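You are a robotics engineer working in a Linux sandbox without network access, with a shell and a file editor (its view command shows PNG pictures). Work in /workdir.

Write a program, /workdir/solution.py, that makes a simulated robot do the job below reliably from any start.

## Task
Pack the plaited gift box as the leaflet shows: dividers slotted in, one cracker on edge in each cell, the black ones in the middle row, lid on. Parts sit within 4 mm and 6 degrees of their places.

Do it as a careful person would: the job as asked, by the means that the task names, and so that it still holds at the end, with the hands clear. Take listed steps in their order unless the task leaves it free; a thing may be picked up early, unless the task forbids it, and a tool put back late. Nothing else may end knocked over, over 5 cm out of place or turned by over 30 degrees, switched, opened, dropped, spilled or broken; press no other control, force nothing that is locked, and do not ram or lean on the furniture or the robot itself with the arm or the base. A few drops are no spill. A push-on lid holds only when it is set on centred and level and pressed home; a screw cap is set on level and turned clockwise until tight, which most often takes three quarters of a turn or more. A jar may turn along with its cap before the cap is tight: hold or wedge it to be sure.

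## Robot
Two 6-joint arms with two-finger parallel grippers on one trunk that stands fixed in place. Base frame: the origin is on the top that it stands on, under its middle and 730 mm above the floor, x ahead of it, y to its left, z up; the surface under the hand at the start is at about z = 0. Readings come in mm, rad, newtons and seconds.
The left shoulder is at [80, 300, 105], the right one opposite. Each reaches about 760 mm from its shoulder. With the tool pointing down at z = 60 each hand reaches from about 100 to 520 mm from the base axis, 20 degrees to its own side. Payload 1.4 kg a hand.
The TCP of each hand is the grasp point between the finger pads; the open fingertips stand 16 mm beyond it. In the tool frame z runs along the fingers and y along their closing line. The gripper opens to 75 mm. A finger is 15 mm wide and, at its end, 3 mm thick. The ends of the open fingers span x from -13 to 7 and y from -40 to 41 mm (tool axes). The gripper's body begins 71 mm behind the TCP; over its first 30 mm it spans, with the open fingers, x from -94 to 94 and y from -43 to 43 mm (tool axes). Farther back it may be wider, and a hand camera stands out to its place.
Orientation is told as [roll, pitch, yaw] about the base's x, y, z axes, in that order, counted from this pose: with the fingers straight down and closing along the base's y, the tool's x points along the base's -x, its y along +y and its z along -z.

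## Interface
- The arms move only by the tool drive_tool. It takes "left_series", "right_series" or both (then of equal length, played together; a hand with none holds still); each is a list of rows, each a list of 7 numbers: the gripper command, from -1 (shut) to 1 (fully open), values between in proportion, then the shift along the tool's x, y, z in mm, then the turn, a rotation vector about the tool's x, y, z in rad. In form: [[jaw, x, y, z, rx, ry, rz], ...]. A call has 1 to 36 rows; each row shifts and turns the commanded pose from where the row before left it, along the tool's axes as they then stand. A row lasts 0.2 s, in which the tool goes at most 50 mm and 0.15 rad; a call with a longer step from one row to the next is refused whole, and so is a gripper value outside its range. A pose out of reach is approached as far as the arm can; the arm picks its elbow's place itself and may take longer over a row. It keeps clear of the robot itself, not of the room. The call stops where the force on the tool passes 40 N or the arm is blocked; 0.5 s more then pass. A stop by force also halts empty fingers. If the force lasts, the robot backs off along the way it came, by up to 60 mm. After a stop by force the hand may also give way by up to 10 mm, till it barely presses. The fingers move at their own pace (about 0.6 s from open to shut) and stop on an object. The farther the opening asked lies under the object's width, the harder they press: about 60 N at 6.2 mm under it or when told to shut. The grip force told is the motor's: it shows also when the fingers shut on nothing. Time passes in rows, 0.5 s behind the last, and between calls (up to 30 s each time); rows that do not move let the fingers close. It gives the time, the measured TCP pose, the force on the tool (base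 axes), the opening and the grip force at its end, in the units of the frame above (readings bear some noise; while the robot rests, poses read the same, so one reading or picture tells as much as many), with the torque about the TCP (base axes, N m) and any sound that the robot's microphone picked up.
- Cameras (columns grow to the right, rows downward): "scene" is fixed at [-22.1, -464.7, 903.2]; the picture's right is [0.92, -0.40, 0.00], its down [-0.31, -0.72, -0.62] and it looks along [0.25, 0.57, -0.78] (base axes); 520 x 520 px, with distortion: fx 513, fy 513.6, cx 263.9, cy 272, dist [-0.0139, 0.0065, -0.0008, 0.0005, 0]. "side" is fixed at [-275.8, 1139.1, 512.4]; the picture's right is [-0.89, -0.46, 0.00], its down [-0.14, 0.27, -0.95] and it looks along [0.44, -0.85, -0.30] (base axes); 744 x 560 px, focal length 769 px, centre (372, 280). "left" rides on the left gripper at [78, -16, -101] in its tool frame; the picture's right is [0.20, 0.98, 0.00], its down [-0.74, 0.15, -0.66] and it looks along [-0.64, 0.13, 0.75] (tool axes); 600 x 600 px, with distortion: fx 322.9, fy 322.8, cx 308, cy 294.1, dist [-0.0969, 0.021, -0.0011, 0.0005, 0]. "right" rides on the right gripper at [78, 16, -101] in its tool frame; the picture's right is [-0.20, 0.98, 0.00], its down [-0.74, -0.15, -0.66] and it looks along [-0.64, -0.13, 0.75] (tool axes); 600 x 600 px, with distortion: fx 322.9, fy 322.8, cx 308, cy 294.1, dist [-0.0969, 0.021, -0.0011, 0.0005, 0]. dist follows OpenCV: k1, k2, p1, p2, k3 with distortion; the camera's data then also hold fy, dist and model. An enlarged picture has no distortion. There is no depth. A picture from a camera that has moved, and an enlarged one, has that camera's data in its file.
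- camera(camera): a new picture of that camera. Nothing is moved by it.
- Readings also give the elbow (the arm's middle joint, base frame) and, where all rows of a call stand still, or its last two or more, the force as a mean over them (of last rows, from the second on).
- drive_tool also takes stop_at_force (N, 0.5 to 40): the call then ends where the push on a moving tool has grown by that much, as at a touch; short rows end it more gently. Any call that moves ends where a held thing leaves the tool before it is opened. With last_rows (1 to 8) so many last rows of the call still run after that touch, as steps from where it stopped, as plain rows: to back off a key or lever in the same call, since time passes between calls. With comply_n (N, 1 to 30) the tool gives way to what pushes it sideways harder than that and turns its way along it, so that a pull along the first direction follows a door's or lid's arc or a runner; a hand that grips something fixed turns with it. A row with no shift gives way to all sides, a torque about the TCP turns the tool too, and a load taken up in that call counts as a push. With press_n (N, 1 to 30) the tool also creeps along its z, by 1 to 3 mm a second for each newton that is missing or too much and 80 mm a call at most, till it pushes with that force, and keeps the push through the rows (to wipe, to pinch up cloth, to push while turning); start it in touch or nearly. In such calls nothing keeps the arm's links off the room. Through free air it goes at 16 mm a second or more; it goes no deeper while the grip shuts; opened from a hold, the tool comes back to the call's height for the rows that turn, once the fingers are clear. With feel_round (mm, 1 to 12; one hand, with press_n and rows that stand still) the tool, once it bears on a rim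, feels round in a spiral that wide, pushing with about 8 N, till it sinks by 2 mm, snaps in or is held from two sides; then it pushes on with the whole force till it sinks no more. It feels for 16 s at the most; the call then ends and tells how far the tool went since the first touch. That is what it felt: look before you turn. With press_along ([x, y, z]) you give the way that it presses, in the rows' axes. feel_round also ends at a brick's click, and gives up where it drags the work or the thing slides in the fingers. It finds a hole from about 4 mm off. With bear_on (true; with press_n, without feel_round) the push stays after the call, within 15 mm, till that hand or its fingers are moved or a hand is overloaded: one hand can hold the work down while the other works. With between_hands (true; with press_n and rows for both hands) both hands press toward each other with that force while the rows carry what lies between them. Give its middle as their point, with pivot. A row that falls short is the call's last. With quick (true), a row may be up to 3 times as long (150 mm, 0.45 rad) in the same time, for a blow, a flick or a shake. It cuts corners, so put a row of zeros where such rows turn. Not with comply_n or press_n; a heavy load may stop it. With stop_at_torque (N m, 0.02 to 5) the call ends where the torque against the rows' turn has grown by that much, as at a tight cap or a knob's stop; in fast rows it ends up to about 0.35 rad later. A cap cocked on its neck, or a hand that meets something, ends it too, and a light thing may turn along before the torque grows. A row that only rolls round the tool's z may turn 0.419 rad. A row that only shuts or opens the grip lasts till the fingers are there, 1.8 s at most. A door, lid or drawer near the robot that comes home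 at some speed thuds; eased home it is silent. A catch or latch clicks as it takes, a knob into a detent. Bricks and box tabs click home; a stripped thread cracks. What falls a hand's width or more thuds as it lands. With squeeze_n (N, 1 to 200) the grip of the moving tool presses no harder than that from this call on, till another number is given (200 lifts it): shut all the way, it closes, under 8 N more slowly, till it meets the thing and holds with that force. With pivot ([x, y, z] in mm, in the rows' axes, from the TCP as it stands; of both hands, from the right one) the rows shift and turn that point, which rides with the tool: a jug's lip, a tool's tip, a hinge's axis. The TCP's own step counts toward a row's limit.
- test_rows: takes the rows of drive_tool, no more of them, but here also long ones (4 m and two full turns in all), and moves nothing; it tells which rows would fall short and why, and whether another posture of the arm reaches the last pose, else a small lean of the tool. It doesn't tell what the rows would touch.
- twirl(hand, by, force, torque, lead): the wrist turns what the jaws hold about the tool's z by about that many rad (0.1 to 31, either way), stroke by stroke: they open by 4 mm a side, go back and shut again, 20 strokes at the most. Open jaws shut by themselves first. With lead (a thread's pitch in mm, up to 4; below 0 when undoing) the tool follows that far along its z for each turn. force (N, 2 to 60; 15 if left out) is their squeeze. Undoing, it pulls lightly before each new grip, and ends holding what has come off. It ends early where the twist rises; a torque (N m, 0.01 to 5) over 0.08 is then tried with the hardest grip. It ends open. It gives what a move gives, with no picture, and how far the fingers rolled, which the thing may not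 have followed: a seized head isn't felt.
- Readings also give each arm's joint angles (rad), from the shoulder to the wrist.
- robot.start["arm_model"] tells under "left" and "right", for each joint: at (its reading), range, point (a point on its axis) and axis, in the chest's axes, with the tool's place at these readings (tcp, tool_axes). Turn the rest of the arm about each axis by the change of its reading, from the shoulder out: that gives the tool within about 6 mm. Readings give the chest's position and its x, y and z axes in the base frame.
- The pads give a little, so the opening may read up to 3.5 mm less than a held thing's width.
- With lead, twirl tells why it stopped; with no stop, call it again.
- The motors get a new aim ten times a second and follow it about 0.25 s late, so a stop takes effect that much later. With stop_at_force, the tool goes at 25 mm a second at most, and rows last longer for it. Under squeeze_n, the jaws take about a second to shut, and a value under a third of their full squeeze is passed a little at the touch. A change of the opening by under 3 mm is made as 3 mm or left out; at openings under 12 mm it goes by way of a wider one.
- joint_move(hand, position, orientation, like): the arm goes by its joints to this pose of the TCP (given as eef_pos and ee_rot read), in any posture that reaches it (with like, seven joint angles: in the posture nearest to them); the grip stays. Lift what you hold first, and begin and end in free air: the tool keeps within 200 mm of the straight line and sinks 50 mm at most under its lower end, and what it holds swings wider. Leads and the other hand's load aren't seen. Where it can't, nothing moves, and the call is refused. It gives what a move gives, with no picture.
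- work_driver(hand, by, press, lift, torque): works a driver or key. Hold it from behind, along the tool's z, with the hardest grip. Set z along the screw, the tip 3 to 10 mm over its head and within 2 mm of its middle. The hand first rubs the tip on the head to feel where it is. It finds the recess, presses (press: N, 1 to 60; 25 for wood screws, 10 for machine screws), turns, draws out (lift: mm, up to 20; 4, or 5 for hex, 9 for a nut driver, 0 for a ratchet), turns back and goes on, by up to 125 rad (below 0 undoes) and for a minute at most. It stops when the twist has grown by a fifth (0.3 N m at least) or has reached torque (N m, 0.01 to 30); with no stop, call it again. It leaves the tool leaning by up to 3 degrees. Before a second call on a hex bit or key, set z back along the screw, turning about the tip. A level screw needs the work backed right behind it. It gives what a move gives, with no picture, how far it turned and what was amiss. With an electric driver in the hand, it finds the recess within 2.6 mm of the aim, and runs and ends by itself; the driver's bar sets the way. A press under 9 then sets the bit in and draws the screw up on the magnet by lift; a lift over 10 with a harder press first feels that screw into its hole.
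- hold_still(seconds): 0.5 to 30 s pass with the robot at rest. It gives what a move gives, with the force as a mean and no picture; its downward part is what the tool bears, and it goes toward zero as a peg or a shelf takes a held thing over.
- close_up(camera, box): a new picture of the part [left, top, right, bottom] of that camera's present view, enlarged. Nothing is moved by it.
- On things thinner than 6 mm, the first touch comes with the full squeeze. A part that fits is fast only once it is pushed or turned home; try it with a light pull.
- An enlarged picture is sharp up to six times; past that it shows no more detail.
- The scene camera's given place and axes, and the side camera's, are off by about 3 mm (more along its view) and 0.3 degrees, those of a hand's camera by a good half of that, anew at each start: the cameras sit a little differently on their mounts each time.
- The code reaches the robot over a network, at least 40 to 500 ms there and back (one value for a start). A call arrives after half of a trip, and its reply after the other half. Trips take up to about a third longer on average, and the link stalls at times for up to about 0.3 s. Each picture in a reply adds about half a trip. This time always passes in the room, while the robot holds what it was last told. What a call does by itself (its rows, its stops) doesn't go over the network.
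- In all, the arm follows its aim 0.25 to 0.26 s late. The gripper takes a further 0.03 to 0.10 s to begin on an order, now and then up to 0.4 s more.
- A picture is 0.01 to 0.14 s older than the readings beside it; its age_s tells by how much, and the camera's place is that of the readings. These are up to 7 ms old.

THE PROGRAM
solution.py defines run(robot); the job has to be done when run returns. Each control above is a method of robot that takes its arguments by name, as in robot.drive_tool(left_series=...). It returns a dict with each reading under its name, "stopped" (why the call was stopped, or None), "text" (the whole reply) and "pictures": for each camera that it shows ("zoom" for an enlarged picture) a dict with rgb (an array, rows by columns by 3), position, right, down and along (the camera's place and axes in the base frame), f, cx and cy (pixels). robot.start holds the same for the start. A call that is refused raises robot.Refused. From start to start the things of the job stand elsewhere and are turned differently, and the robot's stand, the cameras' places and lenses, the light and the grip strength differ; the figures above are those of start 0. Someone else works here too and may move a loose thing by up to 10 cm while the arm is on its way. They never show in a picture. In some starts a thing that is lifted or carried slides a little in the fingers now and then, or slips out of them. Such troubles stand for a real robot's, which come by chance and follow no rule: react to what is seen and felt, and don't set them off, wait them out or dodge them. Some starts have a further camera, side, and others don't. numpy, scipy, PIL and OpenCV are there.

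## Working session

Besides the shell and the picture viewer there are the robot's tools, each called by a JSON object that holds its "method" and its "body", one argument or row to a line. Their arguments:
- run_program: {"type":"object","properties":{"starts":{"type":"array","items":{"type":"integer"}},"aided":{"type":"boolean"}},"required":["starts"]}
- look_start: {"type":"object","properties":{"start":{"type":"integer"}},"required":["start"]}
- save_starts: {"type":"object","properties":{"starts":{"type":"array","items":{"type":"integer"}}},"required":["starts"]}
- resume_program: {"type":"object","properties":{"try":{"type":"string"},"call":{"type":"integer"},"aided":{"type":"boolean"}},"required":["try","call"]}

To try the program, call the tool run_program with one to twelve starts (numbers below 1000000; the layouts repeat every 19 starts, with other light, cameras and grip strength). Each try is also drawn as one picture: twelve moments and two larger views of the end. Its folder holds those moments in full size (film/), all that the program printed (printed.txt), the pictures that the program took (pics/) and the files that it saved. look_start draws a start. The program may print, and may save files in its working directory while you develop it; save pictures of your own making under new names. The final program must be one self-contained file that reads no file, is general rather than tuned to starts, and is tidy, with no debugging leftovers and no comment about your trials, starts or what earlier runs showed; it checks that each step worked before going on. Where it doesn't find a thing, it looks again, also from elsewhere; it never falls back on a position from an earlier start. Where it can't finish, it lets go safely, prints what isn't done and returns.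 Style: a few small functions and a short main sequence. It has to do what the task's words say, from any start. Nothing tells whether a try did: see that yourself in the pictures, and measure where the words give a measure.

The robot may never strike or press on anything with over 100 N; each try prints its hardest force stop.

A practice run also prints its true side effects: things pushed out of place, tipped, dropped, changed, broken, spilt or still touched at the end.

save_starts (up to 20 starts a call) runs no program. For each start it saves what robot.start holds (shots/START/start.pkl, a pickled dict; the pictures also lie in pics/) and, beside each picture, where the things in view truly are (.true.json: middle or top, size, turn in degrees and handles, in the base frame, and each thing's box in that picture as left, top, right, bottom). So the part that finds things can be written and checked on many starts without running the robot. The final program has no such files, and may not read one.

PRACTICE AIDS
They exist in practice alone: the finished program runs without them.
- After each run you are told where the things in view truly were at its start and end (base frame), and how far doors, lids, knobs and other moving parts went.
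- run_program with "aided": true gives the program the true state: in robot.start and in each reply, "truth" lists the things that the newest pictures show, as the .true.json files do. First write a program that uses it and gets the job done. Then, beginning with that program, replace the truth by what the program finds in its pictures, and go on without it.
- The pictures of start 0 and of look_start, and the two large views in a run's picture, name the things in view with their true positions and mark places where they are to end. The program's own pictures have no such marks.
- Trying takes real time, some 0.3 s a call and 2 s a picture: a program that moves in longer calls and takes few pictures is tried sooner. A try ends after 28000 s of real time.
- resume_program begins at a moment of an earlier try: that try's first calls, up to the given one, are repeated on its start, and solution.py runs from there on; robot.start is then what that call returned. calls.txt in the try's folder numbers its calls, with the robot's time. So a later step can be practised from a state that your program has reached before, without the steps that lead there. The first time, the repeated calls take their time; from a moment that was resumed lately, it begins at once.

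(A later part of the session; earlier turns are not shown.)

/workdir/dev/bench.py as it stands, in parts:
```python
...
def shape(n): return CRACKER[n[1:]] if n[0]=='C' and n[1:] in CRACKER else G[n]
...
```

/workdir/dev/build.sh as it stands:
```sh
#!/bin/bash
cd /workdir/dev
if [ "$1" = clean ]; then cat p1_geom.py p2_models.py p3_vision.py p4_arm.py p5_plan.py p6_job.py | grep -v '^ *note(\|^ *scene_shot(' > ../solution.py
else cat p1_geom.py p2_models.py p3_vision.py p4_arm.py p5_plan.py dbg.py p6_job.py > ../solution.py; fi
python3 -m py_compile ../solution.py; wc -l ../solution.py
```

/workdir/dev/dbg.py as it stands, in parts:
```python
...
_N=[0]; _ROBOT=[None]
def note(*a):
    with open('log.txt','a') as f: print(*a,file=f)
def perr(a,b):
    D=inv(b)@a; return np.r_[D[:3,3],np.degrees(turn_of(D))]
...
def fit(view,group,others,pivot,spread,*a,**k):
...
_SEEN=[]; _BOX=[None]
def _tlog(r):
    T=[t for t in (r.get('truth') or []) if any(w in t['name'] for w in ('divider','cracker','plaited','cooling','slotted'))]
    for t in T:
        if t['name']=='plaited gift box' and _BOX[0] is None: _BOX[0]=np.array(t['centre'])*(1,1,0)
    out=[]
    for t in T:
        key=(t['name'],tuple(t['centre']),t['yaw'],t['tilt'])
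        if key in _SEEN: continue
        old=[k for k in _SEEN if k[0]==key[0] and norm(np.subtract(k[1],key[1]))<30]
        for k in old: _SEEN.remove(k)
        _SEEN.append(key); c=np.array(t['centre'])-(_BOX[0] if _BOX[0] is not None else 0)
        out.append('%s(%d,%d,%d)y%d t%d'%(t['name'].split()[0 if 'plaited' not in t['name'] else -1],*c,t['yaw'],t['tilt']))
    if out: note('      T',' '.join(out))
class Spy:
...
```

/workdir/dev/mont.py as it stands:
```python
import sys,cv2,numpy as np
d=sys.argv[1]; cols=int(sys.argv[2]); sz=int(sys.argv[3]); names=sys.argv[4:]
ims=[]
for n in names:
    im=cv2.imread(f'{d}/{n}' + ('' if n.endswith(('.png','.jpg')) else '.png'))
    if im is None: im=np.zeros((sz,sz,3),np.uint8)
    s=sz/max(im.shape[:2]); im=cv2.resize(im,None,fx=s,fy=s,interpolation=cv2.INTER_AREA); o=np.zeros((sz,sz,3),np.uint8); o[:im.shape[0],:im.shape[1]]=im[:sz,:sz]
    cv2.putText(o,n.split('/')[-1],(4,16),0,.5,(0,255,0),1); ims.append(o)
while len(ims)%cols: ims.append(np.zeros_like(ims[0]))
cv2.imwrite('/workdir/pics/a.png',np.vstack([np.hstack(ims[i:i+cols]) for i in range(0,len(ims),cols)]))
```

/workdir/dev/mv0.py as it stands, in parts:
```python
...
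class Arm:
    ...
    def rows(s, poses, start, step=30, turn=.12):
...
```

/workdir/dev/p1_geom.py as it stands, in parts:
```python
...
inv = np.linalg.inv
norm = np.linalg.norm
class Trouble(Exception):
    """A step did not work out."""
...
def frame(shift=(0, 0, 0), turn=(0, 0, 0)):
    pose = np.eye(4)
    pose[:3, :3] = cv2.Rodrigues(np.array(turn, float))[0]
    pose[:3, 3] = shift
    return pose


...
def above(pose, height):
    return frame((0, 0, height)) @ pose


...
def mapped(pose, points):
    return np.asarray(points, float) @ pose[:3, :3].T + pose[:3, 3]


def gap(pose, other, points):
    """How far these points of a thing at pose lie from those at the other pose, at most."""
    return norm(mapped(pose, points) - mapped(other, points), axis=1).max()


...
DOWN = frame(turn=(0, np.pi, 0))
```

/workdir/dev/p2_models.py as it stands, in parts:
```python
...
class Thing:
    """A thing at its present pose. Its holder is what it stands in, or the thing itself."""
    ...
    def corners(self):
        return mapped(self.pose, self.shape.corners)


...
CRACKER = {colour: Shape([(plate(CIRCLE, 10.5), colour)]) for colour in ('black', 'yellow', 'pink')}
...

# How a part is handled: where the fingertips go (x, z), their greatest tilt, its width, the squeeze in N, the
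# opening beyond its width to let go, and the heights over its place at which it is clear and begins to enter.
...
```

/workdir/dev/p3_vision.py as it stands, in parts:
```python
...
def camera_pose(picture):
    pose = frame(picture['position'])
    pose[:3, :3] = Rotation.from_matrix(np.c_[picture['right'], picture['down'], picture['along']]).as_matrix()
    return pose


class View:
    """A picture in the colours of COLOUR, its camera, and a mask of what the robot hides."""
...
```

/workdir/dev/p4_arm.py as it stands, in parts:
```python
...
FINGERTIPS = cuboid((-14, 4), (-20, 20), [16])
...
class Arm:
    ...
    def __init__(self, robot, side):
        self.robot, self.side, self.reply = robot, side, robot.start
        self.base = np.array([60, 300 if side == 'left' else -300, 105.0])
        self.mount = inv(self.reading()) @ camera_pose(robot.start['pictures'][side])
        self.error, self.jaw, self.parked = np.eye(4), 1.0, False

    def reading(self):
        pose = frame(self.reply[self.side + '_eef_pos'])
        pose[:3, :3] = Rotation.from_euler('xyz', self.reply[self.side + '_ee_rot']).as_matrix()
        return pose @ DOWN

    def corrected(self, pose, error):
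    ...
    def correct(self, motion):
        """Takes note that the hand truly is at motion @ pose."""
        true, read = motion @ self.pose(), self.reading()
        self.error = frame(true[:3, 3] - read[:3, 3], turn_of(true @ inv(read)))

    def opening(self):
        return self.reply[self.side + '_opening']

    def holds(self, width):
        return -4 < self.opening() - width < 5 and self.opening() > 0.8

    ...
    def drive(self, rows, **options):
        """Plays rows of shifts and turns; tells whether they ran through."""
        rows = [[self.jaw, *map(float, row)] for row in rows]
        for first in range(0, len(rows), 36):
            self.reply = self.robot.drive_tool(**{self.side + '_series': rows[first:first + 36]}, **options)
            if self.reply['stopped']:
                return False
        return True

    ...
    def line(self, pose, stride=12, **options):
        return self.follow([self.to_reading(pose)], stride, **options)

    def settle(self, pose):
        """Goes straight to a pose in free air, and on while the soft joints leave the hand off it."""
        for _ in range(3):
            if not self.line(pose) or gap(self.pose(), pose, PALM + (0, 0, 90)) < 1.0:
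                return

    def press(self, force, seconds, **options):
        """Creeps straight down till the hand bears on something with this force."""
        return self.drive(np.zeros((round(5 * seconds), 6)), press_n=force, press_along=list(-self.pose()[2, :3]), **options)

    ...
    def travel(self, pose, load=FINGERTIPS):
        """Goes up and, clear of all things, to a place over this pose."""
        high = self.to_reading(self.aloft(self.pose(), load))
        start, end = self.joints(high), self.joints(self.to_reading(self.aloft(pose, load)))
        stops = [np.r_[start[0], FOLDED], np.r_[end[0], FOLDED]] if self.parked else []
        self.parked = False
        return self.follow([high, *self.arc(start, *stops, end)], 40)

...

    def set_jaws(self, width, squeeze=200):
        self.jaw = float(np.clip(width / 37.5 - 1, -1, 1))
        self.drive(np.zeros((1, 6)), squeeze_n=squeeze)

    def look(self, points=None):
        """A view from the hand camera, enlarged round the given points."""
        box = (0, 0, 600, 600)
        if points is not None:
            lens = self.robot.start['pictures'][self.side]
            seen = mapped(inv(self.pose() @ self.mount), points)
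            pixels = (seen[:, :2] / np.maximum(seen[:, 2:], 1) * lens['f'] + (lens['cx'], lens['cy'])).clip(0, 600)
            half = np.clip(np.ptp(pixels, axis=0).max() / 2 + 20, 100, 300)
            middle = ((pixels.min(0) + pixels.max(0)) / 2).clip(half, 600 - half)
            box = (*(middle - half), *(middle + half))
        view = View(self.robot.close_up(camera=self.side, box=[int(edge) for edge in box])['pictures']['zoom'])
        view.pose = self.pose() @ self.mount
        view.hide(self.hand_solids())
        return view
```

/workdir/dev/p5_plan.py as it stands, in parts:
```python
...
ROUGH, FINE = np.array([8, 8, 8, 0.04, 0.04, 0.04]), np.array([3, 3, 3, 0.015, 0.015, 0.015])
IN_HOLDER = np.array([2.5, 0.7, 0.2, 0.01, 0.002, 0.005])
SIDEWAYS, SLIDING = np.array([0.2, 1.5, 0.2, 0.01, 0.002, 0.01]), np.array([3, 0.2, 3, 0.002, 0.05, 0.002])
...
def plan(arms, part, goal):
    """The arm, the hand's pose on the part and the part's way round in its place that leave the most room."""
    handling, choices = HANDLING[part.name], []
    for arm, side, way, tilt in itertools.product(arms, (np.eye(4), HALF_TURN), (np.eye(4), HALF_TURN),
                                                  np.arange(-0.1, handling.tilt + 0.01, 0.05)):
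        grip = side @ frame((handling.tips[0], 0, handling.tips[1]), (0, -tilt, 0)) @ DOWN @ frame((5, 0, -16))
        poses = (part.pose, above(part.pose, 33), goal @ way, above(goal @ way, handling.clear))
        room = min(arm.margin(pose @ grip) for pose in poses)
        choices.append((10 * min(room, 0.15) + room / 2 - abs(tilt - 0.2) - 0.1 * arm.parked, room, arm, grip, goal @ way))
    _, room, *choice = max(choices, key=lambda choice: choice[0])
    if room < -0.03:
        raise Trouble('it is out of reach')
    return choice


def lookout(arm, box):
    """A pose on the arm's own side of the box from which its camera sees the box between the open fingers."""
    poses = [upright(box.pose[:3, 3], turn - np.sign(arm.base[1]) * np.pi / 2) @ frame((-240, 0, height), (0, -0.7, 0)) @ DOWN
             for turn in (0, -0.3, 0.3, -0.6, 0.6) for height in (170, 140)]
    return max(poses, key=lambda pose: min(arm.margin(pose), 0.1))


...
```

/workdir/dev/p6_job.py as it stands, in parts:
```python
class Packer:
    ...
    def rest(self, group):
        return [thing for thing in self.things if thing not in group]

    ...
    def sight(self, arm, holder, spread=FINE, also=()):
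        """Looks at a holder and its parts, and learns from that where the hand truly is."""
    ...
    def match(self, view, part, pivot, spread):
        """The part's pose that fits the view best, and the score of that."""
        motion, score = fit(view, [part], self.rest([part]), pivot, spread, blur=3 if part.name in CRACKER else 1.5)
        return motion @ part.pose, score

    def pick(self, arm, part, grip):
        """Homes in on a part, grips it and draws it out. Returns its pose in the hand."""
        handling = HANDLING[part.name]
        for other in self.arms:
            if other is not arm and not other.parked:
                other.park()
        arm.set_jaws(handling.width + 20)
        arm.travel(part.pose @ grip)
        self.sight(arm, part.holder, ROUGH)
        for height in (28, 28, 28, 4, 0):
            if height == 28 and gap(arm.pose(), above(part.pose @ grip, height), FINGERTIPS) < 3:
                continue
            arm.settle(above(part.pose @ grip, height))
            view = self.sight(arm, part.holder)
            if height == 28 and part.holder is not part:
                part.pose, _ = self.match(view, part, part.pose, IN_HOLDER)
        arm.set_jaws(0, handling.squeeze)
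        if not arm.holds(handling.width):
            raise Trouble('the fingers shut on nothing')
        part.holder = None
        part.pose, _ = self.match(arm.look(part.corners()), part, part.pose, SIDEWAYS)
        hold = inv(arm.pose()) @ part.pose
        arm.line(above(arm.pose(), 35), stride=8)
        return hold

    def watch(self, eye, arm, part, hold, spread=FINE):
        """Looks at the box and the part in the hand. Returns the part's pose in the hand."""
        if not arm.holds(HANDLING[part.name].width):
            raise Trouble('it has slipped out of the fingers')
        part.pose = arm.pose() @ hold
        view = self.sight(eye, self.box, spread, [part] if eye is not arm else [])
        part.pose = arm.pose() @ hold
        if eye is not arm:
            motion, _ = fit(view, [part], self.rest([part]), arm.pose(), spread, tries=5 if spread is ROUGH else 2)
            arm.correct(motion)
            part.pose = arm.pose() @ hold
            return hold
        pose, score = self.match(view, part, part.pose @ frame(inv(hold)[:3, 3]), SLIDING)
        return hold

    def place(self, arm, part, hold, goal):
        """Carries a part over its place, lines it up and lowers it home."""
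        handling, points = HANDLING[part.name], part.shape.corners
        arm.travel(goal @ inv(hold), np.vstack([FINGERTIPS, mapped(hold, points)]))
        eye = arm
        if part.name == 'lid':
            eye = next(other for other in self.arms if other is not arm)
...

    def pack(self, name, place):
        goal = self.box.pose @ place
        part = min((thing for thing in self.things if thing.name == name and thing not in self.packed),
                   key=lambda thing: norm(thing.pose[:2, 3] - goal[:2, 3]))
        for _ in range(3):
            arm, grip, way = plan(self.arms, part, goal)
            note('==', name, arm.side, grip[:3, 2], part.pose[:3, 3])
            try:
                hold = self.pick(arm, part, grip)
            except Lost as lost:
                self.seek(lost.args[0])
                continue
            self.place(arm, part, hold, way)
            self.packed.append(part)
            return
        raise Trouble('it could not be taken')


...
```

```bash
cd /workdir/dev
python3 - <<'EOF'
p='p4_arm.py'; s=open(p).read()
s=s.replace('''        self.robot, self.side, self.reply = robot, side, robot.start
        self.base = np.array([60, 300 if side == 'left' else -300, 105.0])
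        self.mount = inv(self.reading()) @ camera_pose(robot.start['pictures'][side])
        self.error, self.jaw, self.parked = np.eye(4), 1.0, False

    def reading(self):
        pose = frame(self.reply[self.side + '_eef_pos'])
        pose[:3, :3] = Rotation.from_euler('xyz', self.reply[self.side + '_ee_rot']).as_matrix()
        return pose @ DOWN
''','''        self.robot, self.side, self.base = robot, side, np.array([60, 300 if side == 'left' else -300, 105.0])
        self.read(robot.start)
        self.mount = inv(self.reading) @ camera_pose(robot.start['pictures'][side])
        self.error, self.jaw, self.parked = np.eye(4), 1.0, False

    def read(self, reply):
        turn = Rotation.from_euler('xyz', reply[self.side + '_ee_rot']).as_rotvec()
        self.reading = frame(reply[self.side + '_eef_pos'], turn) @ DOWN
        self.opening, self.squeeze = reply[self.side + '_opening'], reply[self.side + '_grasp_force']
        note(self, reply=reply)
''')
s=s.replace("self.reading()","self.reading").replace("self.opening()","self.opening")
s=s.replace('''    def opening(self):
        return self.reply[self.side + '_opening']

''','')
s=s.replace('''            self.reply = self.robot.drive_tool(**{self.side + '_series': rows[first:first + 36]}, **options)
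            if self.reply['stopped']:''','''            reply = self.robot.drive_tool(**{self.side + '_series': rows[first:first + 36]}, **options)
            self.read(reply)
            if reply['stopped']:''')
a=s.index("    def settle(self, pose):"); b=s.index("    def press(self")
s=s[:a]+s[b:]
s=s.replace('''    def set_jaws(self, width, squeeze=200):
        self.jaw = float(np.clip(width / 37.5 - 1, -1, 1))
        self.drive(np.zeros((1, 6)), squeeze_n=squeeze)
''','''    def set_jaws(self, width):
        self.jaw = float(np.clip(width / 37.5 - 1, -1, 1))
        self.drive(np.zeros((1, 6)))

    def pinch(self, width):
        """Shuts lightly on a brittle thing: the fingers go by whole millimetres, and each adds about 5 N."""
        for depth in (0.35, 0.85, 1.35):
            self.set_jaws(width + 4)
            self.set_jaws(self.opening - np.ceil(self.opening - width + depth) + 0.35)
            if self.squeeze > 1.2:
                return
''')
s=s.replace('''        view = View(self.robot.close_up(camera=self.side, box=[int(edge) for edge in box])['pictures']['zoom'])
        view.pose''','''        view = View(self.robot.close_up(camera=self.side, box=[int(edge) for edge in box])['pictures']['zoom'])
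        self.reading = view.pose @ inv(self.mount)
        view.pose''')
open(p,'w').write(s)

p='p2_models.py'; s=open(p).read()
a=s.index("# How a part is handled")
s=s[:a]+'''# How a part is handled: where the fingertips go (x, z), their greatest tilt, its width, the opening beyond its width
# to let go, and the height over its place at which it begins to enter.
Handling = collections.namedtuple('Handling', 'tips tilt width slack entry')
HANDLING = {'long': Handling((-8, 27), 0.5, 3, 10, 49), 'short': Handling((0, 33), 0.35, 3, 10, 46),
            'lid': Handling((-5, 55), 0.6, 16, 14, 18), **dict.fromkeys(CRACKER, Handling((0, 16), 0.6, 23, 4, 47))}

'''
open(p,'w').write(s)
p='p5_plan.py'; s=open(p).read()
s=s.replace("above(goal @ way, handling.clear))","above(goal @ way, handling.entry + 20))")
open(p,'w').write(s)

p='p6_job.py'; s=open(p).read()
a=s.index("        arm.set_jaws(handling.width + 20)"); b=s.index("    def pack(self")
s=s[:a]+'''        arm.set_jaws(handling.width + 20)
        arm.travel(part.pose @ grip)
        self.sight(arm, part.holder, ROUGH)
        for height in (34, 27, 21, 13, 6, 0):
            arm.line(above(part.pose @ grip, height))
            view = self.sight(arm, part.holder)
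            if 20 < height < 30 and part.holder is not part:
                part.pose, _ = self.match(view, part, part.pose, IN_HOLDER)
        note('GRIP', perr(arm.pose(), part.pose @ grip))
        if part.name in CRACKER:
            arm.pinch(handling.width)
        else:
            arm.set_jaws(0)
        if not arm.holds(handling.width):
            raise Trouble('the fingers shut on nothing')
        part.holder = None
        part.pose, _ = self.match(arm.look(part.corners()), part, part.pose, SIDEWAYS)
        hold = inv(arm.pose()) @ part.pose
        arm.line(above(arm.pose(), 35), stride=8)
        return hold

    def watch(self, eye, arm, part, hold, spread=FINE):
        """Looks at the box and the part in the hand. Returns the part's pose in the hand."""
        if not arm.holds(HANDLING[part.name].width):
            raise Trouble('it has slipped out of the fingers')
        part.pose = arm.pose() @ hold
        view = self.sight(eye, self.box, spread, [part] if eye is not arm else [])
        part.pose = arm.pose() @ hold
        if eye is not arm:
            motion, _ = fit(view, [part], self.rest([part]), arm.pose(), spread, tries=5 if spread is ROUGH else 2)
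            arm.correct(motion)
            part.pose = arm.pose() @ hold
            return hold
        pose, score = self.match(view, part, part.pose @ frame(inv(hold)[:3, 3]), SLIDING)
        return hold

    def place(self, arm, part, hold, goal):
        """Carries a part over its place, lines it up and lowers it home."""
        handling, points = HANDLING[part.name], part.shape.corners
        arm.travel(goal @ inv(hold), np.vstack([FINGERTIPS, mapped(hold, points)]))
        eye = arm
        if part.name == 'lid':
            eye = next(other for other in self.arms if other is not arm)
            eye.set_jaws(75)
            eye.travel(lookout(eye, self.box))
        hold = self.watch(eye, arm, part, hold, ROUGH)
        for _ in range(3):
            for height in [handling.entry + step for step in (28, 21, 15, 10, 6, 2, -2, -6, -12)] + [22, 12, 5, -1][3 * (part.name == 'lid'):]:
                arm.line(above(goal, height) @ inv(hold), stride=5)
                hold = self.watch(eye, arm, part, hold)
                note('ERR', height, perr(part.pose, goal), compare(part, self.box))
                if part.pose[2, 3] - goal[2, 3] > height + 3 and height < handling.entry:
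                    if part.name == 'lid':
                        arm.press(8, 2, feel_round=4)
                        hold = self.watch(eye, arm, part, hold)
                        note('ERR', height, perr(part.pose, goal), compare(part, self.box))
                    break
            if gap(part.pose, goal, points) < 4:
                break
        else:
            raise Trouble('it does not go home')
        arm.set_jaws(handling.width + handling.slack)
        arm.line(above(arm.pose(), 30), stride=6)
        part.pose, part.holder = goal, self.box
        pose, score = self.match(self.sight(eye, self.box), part, goal, np.array([2, 2, 2, 0.03, 0.01, 0.02]))
        note('AFTER', perr(pose, goal), compare(Thing(part.name, part.shape, pose), self.box))

'''+s[b:]
open(p,'w').write(s)

p='dbg.py'; s=open(p).read()
s=s.replace("def note(*a):\n","def note(*a,reply=None):\n    if reply is not None: a[0].reply=reply; return\n")
s=s.replace("def _tlog(r):\n","_LAST=[[]]\ndef _tlog(r):\n    _LAST[0]=r.get('truth') or []\n")
s+='''
def compare(part,box):
    """truth minus estimate, in the part's axes, relative to the box"""
    word={'lid':'plaited lid','long':'long c','short':'short b'}.get(part.name,part.name+' fried')
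    B=[k for k in _SEEN if k[0]=='plaited gift box']
    if not B: return ''
    c=mapped(part.pose,(part.shape.corners.max(0)+part.shape.corners.min(0))/2); off=(np.array(B[-1][1])-box.pose[:3,3])*(1,1,0)
    T=[t for t in _LAST[0] if t['name'].startswith(word)]
    if not T: return ''
    t=min(T,key=lambda t:norm(t['centre']-off-c)); d=(t['centre']-off-c)@part.pose[:3,:3]
    return 'true-est %s y%d t%d'%(d,(t['yaw']+45)%90-45,t['tilt']) if norm(d)<40 else ''
'''
s=s.replace("    if out: note('      T',' '.join(out))","    out=[o for o in out if int(o.split(',')[2].split(')')[0])<46 or o.startswith('lid')]\n    if out: note('      T',' '.join(out))")
open(p,'w').write(s)
EOF
./build.sh
```

```text
851 ../solution.py
```

{"method": "run_program", "body": {
  "starts": [0,2,6,16],
  "aided": true
}}

```text
start 0: the program ran to its end; ended at 180 s after 130 calls; force stops 0; side effects: gf long1 is still touched; picture: runs/018_start0/film.png
truly, at the start (base frame, mm): plaited lid middle [433.0, -148.0, 36.0], turned -78.0 degrees; long cream divider middle [449.0, 294.0, 27.0], turned -95.0 degrees; long cream divider middle [487.0, 290.0, 27.0], turned -95.0 degrees; short brown divider middle [411.0, 297.0, 27.0], turned -95.0 degrees; black fried cracker middle [149.0, 237.0, 38.0], turned -73.0 degrees; yellow fried cracker middle [202.0, 254.0, 38.0], turned -73.0 degrees; pink fried cracker middle [255.0, 271.0, 38.0], turned -73.0 degrees; pink fried cracker middle [134.0, -159.0, 38.0], turned -60.0 degrees; black fried cracker middle [183.0, -131.0, 38.0], turned -60.0 degrees; yellow fried cracker middle [231.0, -102.0, 38.0], turned -60.0 degrees; slotted block middle [449.0, 294.0, 9.0], turned -95.0 degrees; orange crank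 wheel middle [308.0, 445.0, 23.0], turned -90.0 degrees; cooling stand middle [202.0, 254.0, 17.0], turned -73.0 degrees; clear lid middle [445.0, 490.0, 13.0], turned -90.0 degrees; brass bush middle [235.0, 470.0, 5.0], turned -90.0 degrees; plaited gift box middle [290.0, 70.0, 32.0], turned -90.0 degrees
truly, at the end (base frame, mm): plaited lid middle [433.0, -148.0, 36.0], turned -78.0 degrees; long cream divider middle [307.0, 68.0, 32.0], turned 90.0 degrees; long cream divider middle [-443.0, 753.0, 213.0], turned -41.0 degrees; short brown divider middle [406.0, 299.0, 27.0], turned -96.0 degrees; black fried cracker middle [149.0, 237.0, 38.0], turned -73.0 degrees; yellow fried cracker middle [202.0, 254.0, 38.0], turned -73.0 degrees; pink fried cracker middle [255.0, 271.0, 38.0], turned -73.0 degrees; pink fried cracker middle [134.0, -159.0, 38.0], turned -60.0 degrees; black fried cracker middle [183.0, -131.0, 38.0], turned -60.0 degrees; yellow fried cracker middle [231.0, -102.0, 38.0], turned -60.0 degrees
Not done: long Trouble('it does not go home')

start 2: the program ran to its end; ended at 212 s after 181 calls; force stops 0; side effects: gf cross is still touched; picture: runs/018_start2/film.png
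truly, at the start (base frame, mm): plaited lid middle [457.0, -212.0, 36.0], turned -92.0 degrees; long cream divider middle [461.0, 15.0, 27.0], turned -84.0 degrees; long cream divider middle [499.0, 19.0, 27.0], turned -84.0 degrees; short brown divider middle [423.0, 11.0, 27.0], turned -84.0 degrees; black fried cracker middle [239.0, 162.0, 38.0], turned -104.0 degrees; yellow fried cracker middle [293.0, 148.0, 38.0], turned -104.0 degrees; pink fried cracker middle [348.0, 135.0, 38.0], turned -104.0 degrees; pink fried cracker middle [225.0, -293.0, 38.0], turned -71.0 degrees; black fried cracker middle [278.0, -276.0, 38.0], turned -71.0 degrees; yellow fried cracker middle [332.0, -258.0, 38.0], turned -71.0 degrees; clear lid middle [445.0, 340.0, 13.0], turned -90.0 degrees; orange crank wheel middle [308.0, 295.0, 23.0], turned -90.0 degrees; white gear middle [320.0, 390.0, 6.0], turned -90.0 degrees; cooling stand middle [278.0, -276.0, 17.0], turned -71.0 degrees; brass bush middle [235.0, 320.0, 5.0], turned -90.0 degrees; cooling stand middle [293.0, 148.0, 17.0], turned -104.0 degrees
truly, at the end (base frame, mm): plaited lid middle [457.0, -212.0, 36.0], turned -92.0 degrees; long cream divider middle [309.0, -81.0, 32.0], turned -90.0 degrees; long cream divider middle [274.0, -82.0, 32.0], turned -90.0 degrees; short brown divider middle [-412.0, 748.0, 147.0], turned 138.0 degrees; black fried cracker middle [239.0, 162.0, 38.0], turned -104.0 degrees; yellow fried cracker middle [293.0, 148.0, 38.0], turned -104.0 degrees; pink fried cracker middle [348.0, 135.0, 38.0], turned -104.0 degrees; pink fried cracker middle [225.0, -293.0, 38.0], turned -71.0 degrees; black fried cracker middle [278.0, -276.0, 38.0], turned -71.0 degrees; yellow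 fried cracker middle [332.0, -258.0, 38.0], turned -71.0 degrees
Not done: short Trouble('it does not go home')

start 6: the program ran to its end; ended at 219 s after 189 calls; force stops 0; side effects: gf cross is still touched; picture: runs/018_start6/film.png
truly, at the start (base frame, mm): plaited lid middle [431.0, -603.0, 36.0], turned -64.0 degrees; long cream divider middle [453.0, -160.0, 27.0], turned -121.0 degrees; long cream divider middle [486.0, -179.0, 27.0], turned -121.0 degrees; short brown divider middle [421.0, -140.0, 27.0], turned -121.0 degrees; black fried cracker middle [166.0, -141.0, 38.0], turned -97.0 degrees; yellow fried cracker middle [222.0, -148.0, 38.0], turned -97.0 degrees; pink fried cracker middle [277.0, -155.0, 38.0], turned -97.0 degrees; pink fried cracker middle [165.0, -576.0, 38.0], turned -121.0 degrees; black fried cracker middle [213.0, -605.0, 38.0], turned -121.0 degrees; yellow fried cracker middle [261.0, -633.0, 38.0], turned -121.0 degrees; blue gear bridge middle [405.0, 311.0, 19.0], turned -90.0 degrees; spinner base middle [295.0, 311.0, 77.0], turned -90.0 degrees; green axle cap middle [480.0, 240.0, 9.0], turned -90.0 degrees; plaited gift box middle [290.0, -380.0, 32.0], turned -90.0 degrees; small yellow gear middle [485.0, 170.0, 12.0], turned -90.0 degrees; slotted block middle [453.0, -160.0, 9.0], turned -121.0 degrees
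truly, at the end (base frame, mm): plaited lid middle [431.0, -603.0, 36.0], turned -64.0 degrees; long cream divider middle [309.0, -380.0, 32.0], turned 90.0 degrees; long cream divider middle [274.0, -380.0, 32.0], turned 90.0 degrees; short brown divider middle [-425.0, -748.0, 173.0], turned 47.0 degrees; black fried cracker middle [166.0, -141.0, 38.0], turned -97.0 degrees; yellow fried cracker middle [222.0, -148.0, 38.0], turned -97.0 degrees; pink fried cracker middle [277.0, -155.0, 38.0], turned -97.0 degrees; pink fried cracker middle [165.0, -576.0, 38.0], turned -121.0 degrees; black fried cracker middle [213.0, -605.0, 38.0], turned -121.0 degrees; yellow fried cracker middle [261.0, -633.0, 38.0], turned -121.0 degrees
Not done: short Trouble('it does not go home')

start 16: the program ran to its end; ended at 157 s after 111 calls; force stops 0; side effects: gf long0 is still touched; picture: runs/018_start16/film.png
truly, at the start (base frame, mm): plaited lid middle [420.0, -230.0, 36.0], turned -90.0 degrees; long cream divider middle [385.0, 186.0, 27.0], turned -93.0 degrees; long cream divider middle [423.0, 184.0, 27.0], turned -93.0 degrees; short brown divider middle [347.0, 188.0, 27.0], turned -93.0 degrees; black fried cracker middle [172.0, 220.0, 38.0], turned -112.0 degrees; yellow fried cracker middle [224.0, 199.0, 38.0], turned -112.0 degrees; pink fried cracker middle [276.0, 178.0, 38.0], turned -112.0 degrees; pink fried cracker middle [206.0, -266.0, 38.0], turned -70.0 degrees; black fried cracker middle [258.0, -247.0, 38.0], turned -70.0 degrees; yellow fried cracker middle [311.0, -227.0, 38.0], turned -70.0 degrees; clear lid middle [395.0, 390.0, 13.0], turned -90.0 degrees; slotted block middle [385.0, 186.0, 9.0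], turned -93.0 degrees; cooling stand middle [258.0, -247.0, 17.0], turned -70.0 degrees; orange crank wheel middle [258.0, 345.0, 23.0], turned -90.0 degrees; white gear middle [270.0, 440.0, 6.0], turned -90.0 degrees; cooling stand middle [224.0, 199.0, 17.0], turned -112.0 degrees
truly, at the end (base frame, mm): plaited lid middle [420.0, -230.0, 36.0], turned -90.0 degrees; long cream divider middle [-425.0, 751.0, 165.0], turned 135.0 degrees; long cream divider middle [418.0, 184.0, 27.0], turned -93.0 degrees; short brown divider middle [343.0, 188.0, 27.0], turned -93.0 degrees; black fried cracker middle [172.0, 220.0, 38.0], turned -112.0 degrees; yellow fried cracker middle [224.0, 199.0, 38.0], turned -112.0 degrees; pink fried cracker middle [276.0, 178.0, 38.0], turned -112.0 degrees; pink fried cracker middle [206.0, -266.0, 38.0], turned -70.0 degrees; black fried cracker middle [258.0, -247.0, 38.0], turned -70.0 degrees; yellow fried cracker middle [311.0, -227.0, 38.0], turned -70.0 degrees
Not done: long Trouble('it does not go home')
```

```bash
cd /workdir && for s in 16 0; do echo == $s; grep -E "^ERR|^==|AFTER|stopped|GRIP|  T " runs/018_start$s/log.txt | cut -c1-130 | tail -n +2| head -50; done
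```

```text
== 16
== long left [ 0.2  0.  -1. ] [388.9 186.3   5. ]
      T box(0,0,32)y-90 t0
GRIP [ 1.4 -0.8  0.2 -0.1  0.1  0. ]
      T long(143,216,27)y-93 t1 long(179,214,27)y-93 t7 short(103,218,27)y-93 t6 slotted(142,216,9)y-93 t0
      T long(178,214,27)y-93 t7
ERR 77 [-0.1  1.7 73.5 -0.   0.4  0.2] true-est [0.9 0.8 0. ] y0 t0
ERR 70 [ 0.   1.8 70.3 -0.   0.4  0.2] true-est [0.8 0.6 0.2] y0 t0
ERR 64 [ 0.1  0.7 64.4  0.  -0.2  0.1] true-est [-0.2 -0.2 -2.9] y0 t1
ERR 59 [ 0.2  0.8 60.1 -0.1 -0.2  0.1] true-est [-0.2 -0.3 -2.6] y0 t1
ERR 55 [ 0.   0.5 54.5 -0.5 -0.  -0.1] true-est [-0.1 -0.2 -2. ] y-1 t1
ERR 51 [ 0.3 -0.3 50.3 -0.1  0.  -0.2] true-est [ 0.6 -0.2 -2.8] y-1 t1
ERR 47 [-0.4 -0.9 46.1  0.  -0.  -0.1] true-est [ 0.3 -0.6 -2.6] y-1 t1
ERR 43 [ 0.6 -0.1 44.3  0.2 -0.3  0. ] true-est [ 0.4 -0.3 -1.8] y-1 t1
ERR 37 [-0.2  0.3 39.3  0.4 -0.1  0.2] true-est [ 0.1 -0.7 -2.7] y-1 t1
ERR 22 [ 0.5  0.1 24.5  0.1  0.1  0.4] true-est [ 0.4 -0.6 -2. ] y-1 t1
      T long(18,-1,40)y-91 t1
ERR 12 [ 0.3  0.4 11.4  0.1 -0.1  0.2] true-est [ 0.7  0.1 -2.9] y-1 t1
      T long(17,-1,34)y-91 t1 box(0,-1,32)y-91 t0
ERR 5 [-0.5  0.2  4.5 -0.4  0.1  0.1] true-est [ 0.4 -0.9 -2. ] y-1 t1
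      T long(18,-1,34)y-91 t1
ERR -1 [ 0.1  0.4  4.3 -0.4 -0.   0.1] true-est [-0.2 -0.1 -1.8] y-1 t1
      T box(0,0,32)y-91 t0
ERR 77 [-0.9 -1.  65.4 -0.5  0.5  0.2] true-est [ 0.7 -0.7 -1.9] y-1 t2
ERR 70 [ 0.1 -0.3 70.3 -0.3 -0.  -0. ] true-est [-0.2 -1.3 -1.8] y-1 t1
ERR 64 [ 1.4  0.1 67.1 -0.2 -0.1 -0.1] true-est [-0.4 -0.6 -1.6] y-1 t1
ERR 59 [-0.5 -1.4 57.8  0.4  0.1  0. ] true-est [ 0.4  0.1 -2.3] y-1 t1
ERR 55 [ 0.6  0.7 56.7  0.4 -0.   0. ] true-est [ 0.3 -1.  -2.2] y-1 t2
ERR 51 [-0.1 -0.2 50.4  0.3 -0.  -0. ] true-est [ 0.  -0.2 -1.9] y-1 t1
ERR 47 [ 0.9 -0.6 49.7  0.1 -0.3 -0.1] true-est [ 0.2 -0.9 -2.2] y-1 t1
ERR 43 [-0.1  0.1 42.7  0.4  0.   0. ] true-est [ 0.  -0.4 -2.2] y-1 t1
ERR 37 [-0.2  0.  38.6  0.4 -0.   0.1] true-est [ 0.2 -0.4 -2.1] y-1 t1
ERR 22 [ 0.4  0.2 20.7 -0.2 -0.   0.1] true-est [ 0.6 -0.8 -2.2] y-1 t1
      T long(17,0,40)y-91 t1
ERR 12 [-0.5  0.3 11.1 -0.3 -0.1 -0. ] true-est [ 0.4 -0.9 -2.6] y-1 t1
      T long(17,0,35)y-91 t1
ERR 5 [-0.5  0.2  5.2 -0.5 -0.  -0.1] true-est [ 0.4 -0.9 -1.7] y-1 t1
      T long(18,0,33)y-91 t1
ERR -1 [-0.6  0.3  4.2 -0.4  0.   0. ] true-est [ 0.5  0.  -2.7] y-1 t1
ERR 77 [ 1.4  0.3 66.8 -0.5  0.2  0. ] true-est [ 0.5 -1.  -2.3] y-1 t1
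ERR 70 [ 1.2 -0.5 69.  -0.1  0.5  0. ] true-est [ 0.5 -1.  -2.5] y-1 t2
ERR 64 [-0.6 -1.7 64.9  0.   0.3 -0.2] true-est [ 0.4 -0.7 -2.4] y-2 t2
ERR 59 [-0.8  0.1 59.7  0.4 -0.1 -0.1] true-est [-0.3 -0.5 -2.2] y-1 t2
ERR 55 [ 0.3  1.2 59.4  0.4 -0.5  0.1] true-est [-0.2 -0.6 -1.8] y-1 t2
ERR 51 [-0.1  0.6 53.1  0.1 -0.2 -0.3] true-est [ 0.1 -1.1 -1.6] y-2 t1
ERR 47 [-0.3 -0.  47.1  0.7 -0.2  0.1] true-est [ 0.2 -0.3 -2.6] y-1 t1
ERR 43 [-0.4 -0.1 41.6  0.5  0.2  0.2] true-est [ 0.2 -0.3 -2.1] y-1 t1
ERR 37 [-0.1  0.3 38.   0.2 -0.1  0.3] true-est [ 0.   0.3 -2.5] y-1 t1
ERR 22 [-0.6  0.2 21.5 -0.5 -0.3  0. ] true-est [ 0.6  0.2 -2. ] y-1 t1
      T long(18,1,40)y-91 t1
ERR 12 [-1.1  0.2 11.3 -0.8  0.2  0.1] true-est [-0.   0.1 -2.8] y-1 t1
== 0
== long left [-0.2  0.  -1. ] [454.3 297.3   5. ]
GRIP [ 0.5  1.1  0.7 -0.3  0.2 -0. ]
      T long(157,224,27)y-95 t0 long(194,220,27)y-95 t0 short(118,228,27)y-95 t0 slotted(157,224,9)y-95 t0
      T long(194,221,27)y-95 t0 cooling(-107,-201,17)y-60 t0 slotted(156,224,9)y-95 t0
ERR 77 [-2.   3.7 79.   0.3  0.4 -0.7] true-est [-0.2 -0.1  0.5] y-1 t1
ERR 70 [-2.6  0.1 71.9 -0.2  0.6 -0.5] true-est [-0.7 -0.6  0.6] y0 t1
ERR 64 [ 2.  -1.2 64.  -0.6 -0.3  0.4] true-est [ 0.  -0.5 -0.5] y0 t0
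ERR 59 [ 1.3 -1.9 59.7  0.7 -0.4 -0.1] true-est [-0.3 -0.3  0.8] y0 t0
ERR 55 [ 0.4  0.8 51.4  0.5 -0.2  0.4] true-est [-0.5 -0.1  0.1] y0 t0
ERR 51 [ 0.1  0.2 51.4  0.1  0.1  0. ] true-est [-0.2  0.3  1.1] y0 t1
ERR 47 [-1.1 -0.5 48.  -0.1  0.4 -0.1] true-est [-0.2  0.   0.5] y0 t1
ERR 43 [-0.3 -0.6 44.5 -0.2  0.2 -0. ] true-est [-0.8 -0.   1. ] y0 t1
ERR 37 [ 0.1 -0.1 37.  -0.3  0.2 -0. ] true-est [-0.3 -0.6  0.5] y0 t1
ERR 22 [ 0.   0.5 23.4 -0.4 -0.1 -0.1] true-est [-0.1 -0.1  0.1] y0 t1
      T long(17,-1,43)y90 t0
ERR 12 [ 0.1  0.6 11.   0.2 -0.4 -0.2] true-est [-1.  -0.   0.5] y0 t0
      T long(18,-1,37)y90 t0
ERR 5 [-0.3 -0.   4.9  0.2 -0.3  0. ] true-est [-0.7 -0.4  0.6] y0 t0
      T long(17,-1,33)y90 t0 box(0,-1,32)y-90 t0
ERR -1 [-0.1  0.3  0.6  0.2 -0.  -0.1] true-est [0.1 0.3 0.9] y0 t0
      T long(17,-1,32)y90 t0
AFTER [-0.1  0.   0.1  0.3  0.   0. ] true-est [0.1 0.6 0.4] y0 t0
== long left [-0.2  0.  -1. ] [492.2 294.1   5. ]
GRIP [1.8 0.7 1.  0.2 0.3 0.1]
      T long(192,221,27)y-96 t1 short(116,229,27)y-96 t0 slotted(154,225,9)y-96 t0
ERR 77 [-3.1  4.5 80.6 -0.5  1.1 -0.5] true-est [-0.2 -0.1 -1.1] y-1 t1
ERR 70 [-0.   0.2 69.9 -0.1 -0.  -0.1] true-est [ 0.1  0.3 -1.4] y0 t0
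ERR 64 [-0.1  0.2 64.6 -0.3 -0.  -0.1] true-est [-0.8  0.2 -1.1] y0 t0
ERR 59 [ 0.1 -0.7 58.3 -0.3 -0.1 -0. ] true-est [ 0.   0.1 -0.8] y0 t0
ERR 55 [ 1.2 -0.3 55.  -0.  -0.3  0.1] true-est [ 0.  -0.2 -1.5] y0 t1
ERR 51 [ 0.9 -0.6 50.9 -0.1 -0.3  0.1] true-est [-0.7  0.1 -1.4] y0 t0
      T long(18,-1,32)y90 t0
ERR 47 [-0.5 -0.8 48.1 -0.2  0.2  0.1] true-est [-0.5 -0.8 -1.6] y0 t0
      T long(17,-2,33)y90 t1 box(0,-1,33)y-90 t1
ERR 43 [-0.4 -0.9 46.7 -0.4  1.2  0. ] true-est [-1.   0.2 -0.2] y0 t1
      T long(17,-2,32)y90 t0 box(0,-1,32)y-90 t0
ERR 77 [ 0.3 -0.1 69.4  1.  -0.8  0. ] true-est [-0.9 -0.1 -0.9] y0 t2
ERR 70 [ 0.6  0.3 69.5  0.6 -0.6  0. ] true-est [-0.3  0.4 -1. ] y0 t1
ERR 64 [ 0.7 -0.2 64.8 -0.2 -0.   0. ] true-est [-0.6 -0.4 -1.3] y0 t0
ERR 59 [ 0.2 -0.1 60.2 -0.4  0.2 -0. ] true-est [-1.1 -0.6 -1.7] y0 t0
ERR 55 [ 0.2  0.1 56.7 -0.5  0.2 -0. ] true-est [-0.2  0.3 -1.2] y0 t0
ERR 51 [-0.6 -0.4 50.4 -0.3 -0.  -0. ] true-est [-0.3 -0.2 -1.9] y0 t0
ERR 47 [-0.3 -0.1 48.5 -0.1 -0.3 -0.1] true-est [-0.5 -0.5 -1. ] y0 t0
ERR 43 [-0.2 -0.  47.1 -0.1  0.7 -0. ] true-est [-1.  -0.5 -0.6] y0 t0
ERR 77 [ 0.8  0.8 67.9  0.9 -0.5  0. ] true-est [-0.6  0.  -1.4] y0 t1
ERR 70 [ 0.5  0.2 68.2  0.8 -0.5  0.1] true-est [-1.3 -0.5 -1.7] y0 t1
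ERR 64 [-1.5 -0.7 67.3 -0.4  0.4  0. ] true-est [-0.5  0.1 -1.8] y0 t0
ERR 59 [-0.4 -0.1 61.1 -0.5  0.2 -0. ] true-est [-0.6 -0.5 -1.6] y0 t1
ERR 55 [ 0.6  1.2 55.4 -0.2 -0.1 -0. ] true-est [-1.4 -0.8 -1.9] y0 t0
ERR 51 [-1.1 -0.5 51.3 -0.4  0.1  0. ] true-est [-0.8 -0.2 -0.8] y0 t0
```

```bash
cd /workdir && for s in 2 6; do echo == $s; awk '/^== short/{p++} p>=1' runs/018_start$s/log.txt | grep -E "^ERR|^==|AFTER|stopped|GRIP|  T " | cut -c1-130 | head -24; done
```

```text
== 2
== short left [ 0.2  0.  -1. ] [417.4   6.6   5. ]
GRIP [-0.6  1.8 -2.4 -0.3 -0.2  0. ]
      T short(135,91,27)y-84 t0 slotted(172,95,9)y-84 t0
ERR 74 [ 0.4  1.7 79.2 -0.1 -0.5  0.2] true-est [2.8 3.3 0.3] y0 t1
ERR 67 [ 0.4  0.3 65.3  0.4  0.1  0.2] true-est [2.5 2.8 0.2] y0 t1
ERR 61 [-0.3 -0.1 56.1  0.5  0.2 -0.2] true-est [2.2 3.3 0.4] y0 t1
ERR 56 [ 0.1 -0.6 57.1 -0.  -0.  -0.2] true-est [2.9 3.7 0.4] y0 t1
ERR 52 [-0.7  0.3 51.7  0.1 -0.  -0.2] true-est [ 2.7  3.8 -0.2] y0 t1
ERR 48 [-0.  -1.3 50.  -0.2 -0.2  0.2] true-est [ 3.1  3.2 -0.5] y0 t1
ERR 44 [-1.7 -0.6 44.8 -0.1  0.2  0.1] true-est [ 2.6  3.5 -0.3] y0 t1
ERR 40 [-2.3  0.3 37.6  0.   0.6  0. ] true-est [ 3.1  3.7 -0. ] y0 t0
ERR 34 [-2.3  0.3 35.4 -0.1  0.5 -0.1] true-est [3.1 3.6 0.1] y0 t0
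ERR 22 [-2.6 -0.5 25.7 -0.2  0.6 -0.2] true-est [ 3.4  3.4 -0.2] y0 t0
ERR 74 [ 4.7 -2.4 73.  -1.3 -1.1 -0.1] true-est [2.7 2.9 0.5] y0 t2
ERR 67 [ 3.3  3.6 66.5  0.8 -0.7  0.5] true-est [ 2.   3.7 -0. ] y0 t2
ERR 61 [ 0.9  1.6 59.8  0.8 -0.3  0.4] true-est [ 2.2  3.7 -0.3] y0 t1
ERR 56 [-0.3 -0.9 54.8  0.3  0.   0.2] true-est [ 2.3  3.  -0.3] y0 t1
ERR 52 [-1.4 -0.7 51.2 -0.   0.1 -0.4] true-est [2.3 3.7 0.3] y-1 t1
ERR 48 [-1.1 -0.9 48.4 -0.   0.  -0.4] true-est [3.1 2.9 0.1] y-1 t1
ERR 44 [-1.9  0.8 44.6 -0.   0.2 -0.2] true-est [ 2.7  3.2 -0.1] y0 t1
ERR 40 [-2.   0.6 44.4 -0.1  0.3 -0.2] true-est [2.8 3.3 0.1] y0 t1
ERR 74 [ 2.8 -4.5 73.4 -0.9 -0.2  0. ] true-est [2.3 3.1 0.2] y0 t1
ERR 67 [-0.2  2.4 64.   0.7  0.4  0.2] true-est [3.  3.8 0.5] y0 t1
ERR 61 [ 0.5  1.5 60.   0.  -0.   0.3] true-est [2.5 3.5 0.5] y0 t1
== 6
== short right [-0.2  0.  -1. ] [ 426.3 -143.     5. ]
GRIP [-0.1  0.3  0.3 -0.1  0.1 -0. ]
      T short(131,238,27)y-120 t1
ERR 74 [ 0.7  0.3 74.3 -0.1 -0.2 -0. ] true-est [-1.6  0.6  2.2] y1 t1
ERR 67 [-0.8  1.  66.6 -0.   0.2 -0. ] true-est [-2.2 -0.   1.9] y1 t1
ERR 61 [ 0.9  0.5 60.6  0.   0.2 -0.4] true-est [-2.   0.5  1.9] y0 t0
ERR 56 [ 0.5  0.5 58.6  0.1  0.2 -0. ] true-est [-1.6  0.5  1.9] y1 t0
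ERR 52 [-0.8 -0.1 51.7  0.   0.2  0.1] true-est [-2.3  0.1  1.8] y1 t0
ERR 48 [ 1.2 -0.8 46.6 -0.1 -0.1  0.1] true-est [-2.2 -0.2  1.9] y1 t1
      T long(19,-1,32)y91 t0 box(0,0,32)y-89 t0
ERR 44 [-0.8  0.1 45.2 -0.1  0.1  0.2] true-est [-2.2  0.9  2.3] y1 t0
      T long(19,-1,32)y90 t0 box(1,0,32)y-90 t0
ERR 40 [ 0.5  0.1 38.7 -0.1 -0.2 -0.1] true-est [-1.4  0.9  1.8] y0 t0
      T long(-16,-1,32)y90 t0
ERR 34 [ 0.5  0.3 35.9 -0.1 -0.1 -0.1] true-est [-1.5  0.7  1.6] y0 t0
ERR 22 [ 2.6  0.4 22.4 -0.2 -0.4  0.3] true-est [-3.5  0.6  2.1] y0 t0
      T long(19,0,32)y90 t0 long(-16,0,32)y90 t0 short(2,0,43)y-180 t0
ERR 12 [ 2.5 -0.5  9.5 -0.2 -2.5  0.4] true-est [-2.5  0.5  2.2] y0 t0
      T long(-16,0,32)y90 t1 short(2,1,37)y-180 t1
ERR 5 [ 2.7 -0.8  2.6  0.3 -1.4  0.3] true-est [-3.1 -0.1  3. ] y0 t1
      T long(19,0,33)y90 t1 long(-17,0,32)y90 t2 short(1,0,37)y180 t2 box(1,0,33)y-90 t1
ERR -1 [ 3.2  0.2  4.6 -0.2  0.7 -0.3] true-est [-3.5 -0.3  0.9] y0 t2
      T long(19,0,32)y90 t0 long(-16,0,32)y90 t0 box(1,0,32)y-90 t0
ERR 74 [-9.7  3.3 68.3  0.7  3.5 -0.5] true-est [-1.7  0.   2.1] y0 t4
```

```bash
cd /workdir && for s in 6 2; do awk '/^== short/{p++} p>=1' runs/018_start$s/log.txt | grep -E "fit|GRIP" | head -14 | cut -c1-100; done
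```

```text
   fit 048 block          sc 0.40 n 332 d [-5.2  2.  -0.4] [ 0.9 -0.  -0.2]
   fit 049 block          sc 0.37 n 292 d [ 2.6 -0.5 -2.8] [0.1 0.2 0. ]
   fit 050 block          sc 0.34 n 290 d [ 0.8 -0.5 -0.5] [ 0.   0.  -0.1]
   fit 050 short          sc 0.13 n 97 d [ 2.2  0.3 -0. ] [-0.1  0.   0.1]
   fit 051 block          sc 0.39 n 288 d [ 0.5 -1.6  0.4] [0.2 0.3 0. ]
   fit 051 short          sc 0.13 n 97 d [ 0.3  0.  -0. ] [-0.  0.  0.]
   fit 052 block          sc 0.37 n 245 d [ 0.8 -0.4  0.5] [0.2 0.2 0.2]
   fit 053 block          sc 0.36 n 243 d [ 0.4 -0.4  0.1] [ 0.   0.1 -0. ]
   fit 054 block          sc 0.36 n 238 d [0.3 0.4 0.4] [-0.   0.1  0. ]
GRIP [-0.1  0.3  0.3 -0.1  0.1 -0. ]
   fit 055 short          sc 0.20 n 32 d [ 0.   0.3 -0. ] [-0.1  0.   0. ]
   fit 056 long           sc 0.38 n 1374 d [ 1.3 -2.3  2.2] [ 0.1 -0.1  0.2]
   fit 056 short          sc 0.36 n 54 d [-0.7  0.   1.7] [-0.   0.6  0. ]
   fit 057 long           sc 0.38 n 1317 d [-1.6  1.1 -0.4] [-0.2  0.  -0.2]
   fit 048 block          sc 0.50 n 325 d [1.3 3.4 1.1] [ 1.8 -0.4  0.1]
   fit 049 block          sc 0.46 n 303 d [ 2.  -0.1 -1. ] [0.1 0.4 0.1]
   fit 050 block          sc 0.43 n 260 d [ 0.3 -0.5  0. ] [ 0.   0.  -0.1]
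   fit 050 short          sc 0.26 n 102 d [-0.4  0.1 -0. ] [ 0. -0.  0.]
   fit 051 block          sc 0.41 n 260 d [-0.   0.4 -0.5] [0.  0.1 0. ]
   fit 051 short          sc 0.28 n 100 d [-1.8  0.1 -0. ] [ 0.1 -0.  -0. ]
   fit 052 block          sc 0.42 n 245 d [-0.3 -0.1  0.5] [-0.1 -0.1 -0. ]
   fit 053 block          sc 0.42 n 246 d [-0.   0.  -0.2] [0. 0. 0.]
   fit 054 block          sc 0.41 n 244 d [ 0.1 -0.3 -0.2] [-0.  -0.  -0.1]
GRIP [-0.6  1.8 -2.4 -0.3 -0.2  0. ]
   fit 055 short          sc 0.04 n 35 d [ 0.  -1.9 -0. ] [0.2 0.  0.2]
   fit 056 long           sc 0.43 n 1242 d [-4.3 -5.1  2.6] [-1.2 -0.3 -0.4]
   fit 056 short          sc 0.02 n 61 d [-0.  0.  0.] [-0.  0. -0.]
   fit 057 long           sc 0.41 n 1299 d [-0.9  0.1 -1. ] [-0.2  0.1 -0.1]
```

```bash
cd /workdir && python3 dev/mont.py runs 3 520 018_start6/v051.jpg 018_start6/v054.jpg 018_start6/v059.jpg 018_start2/v051.jpg 018_start2/v055.jpg 018_start2/v059.jpg
```

```text
(no output)
```

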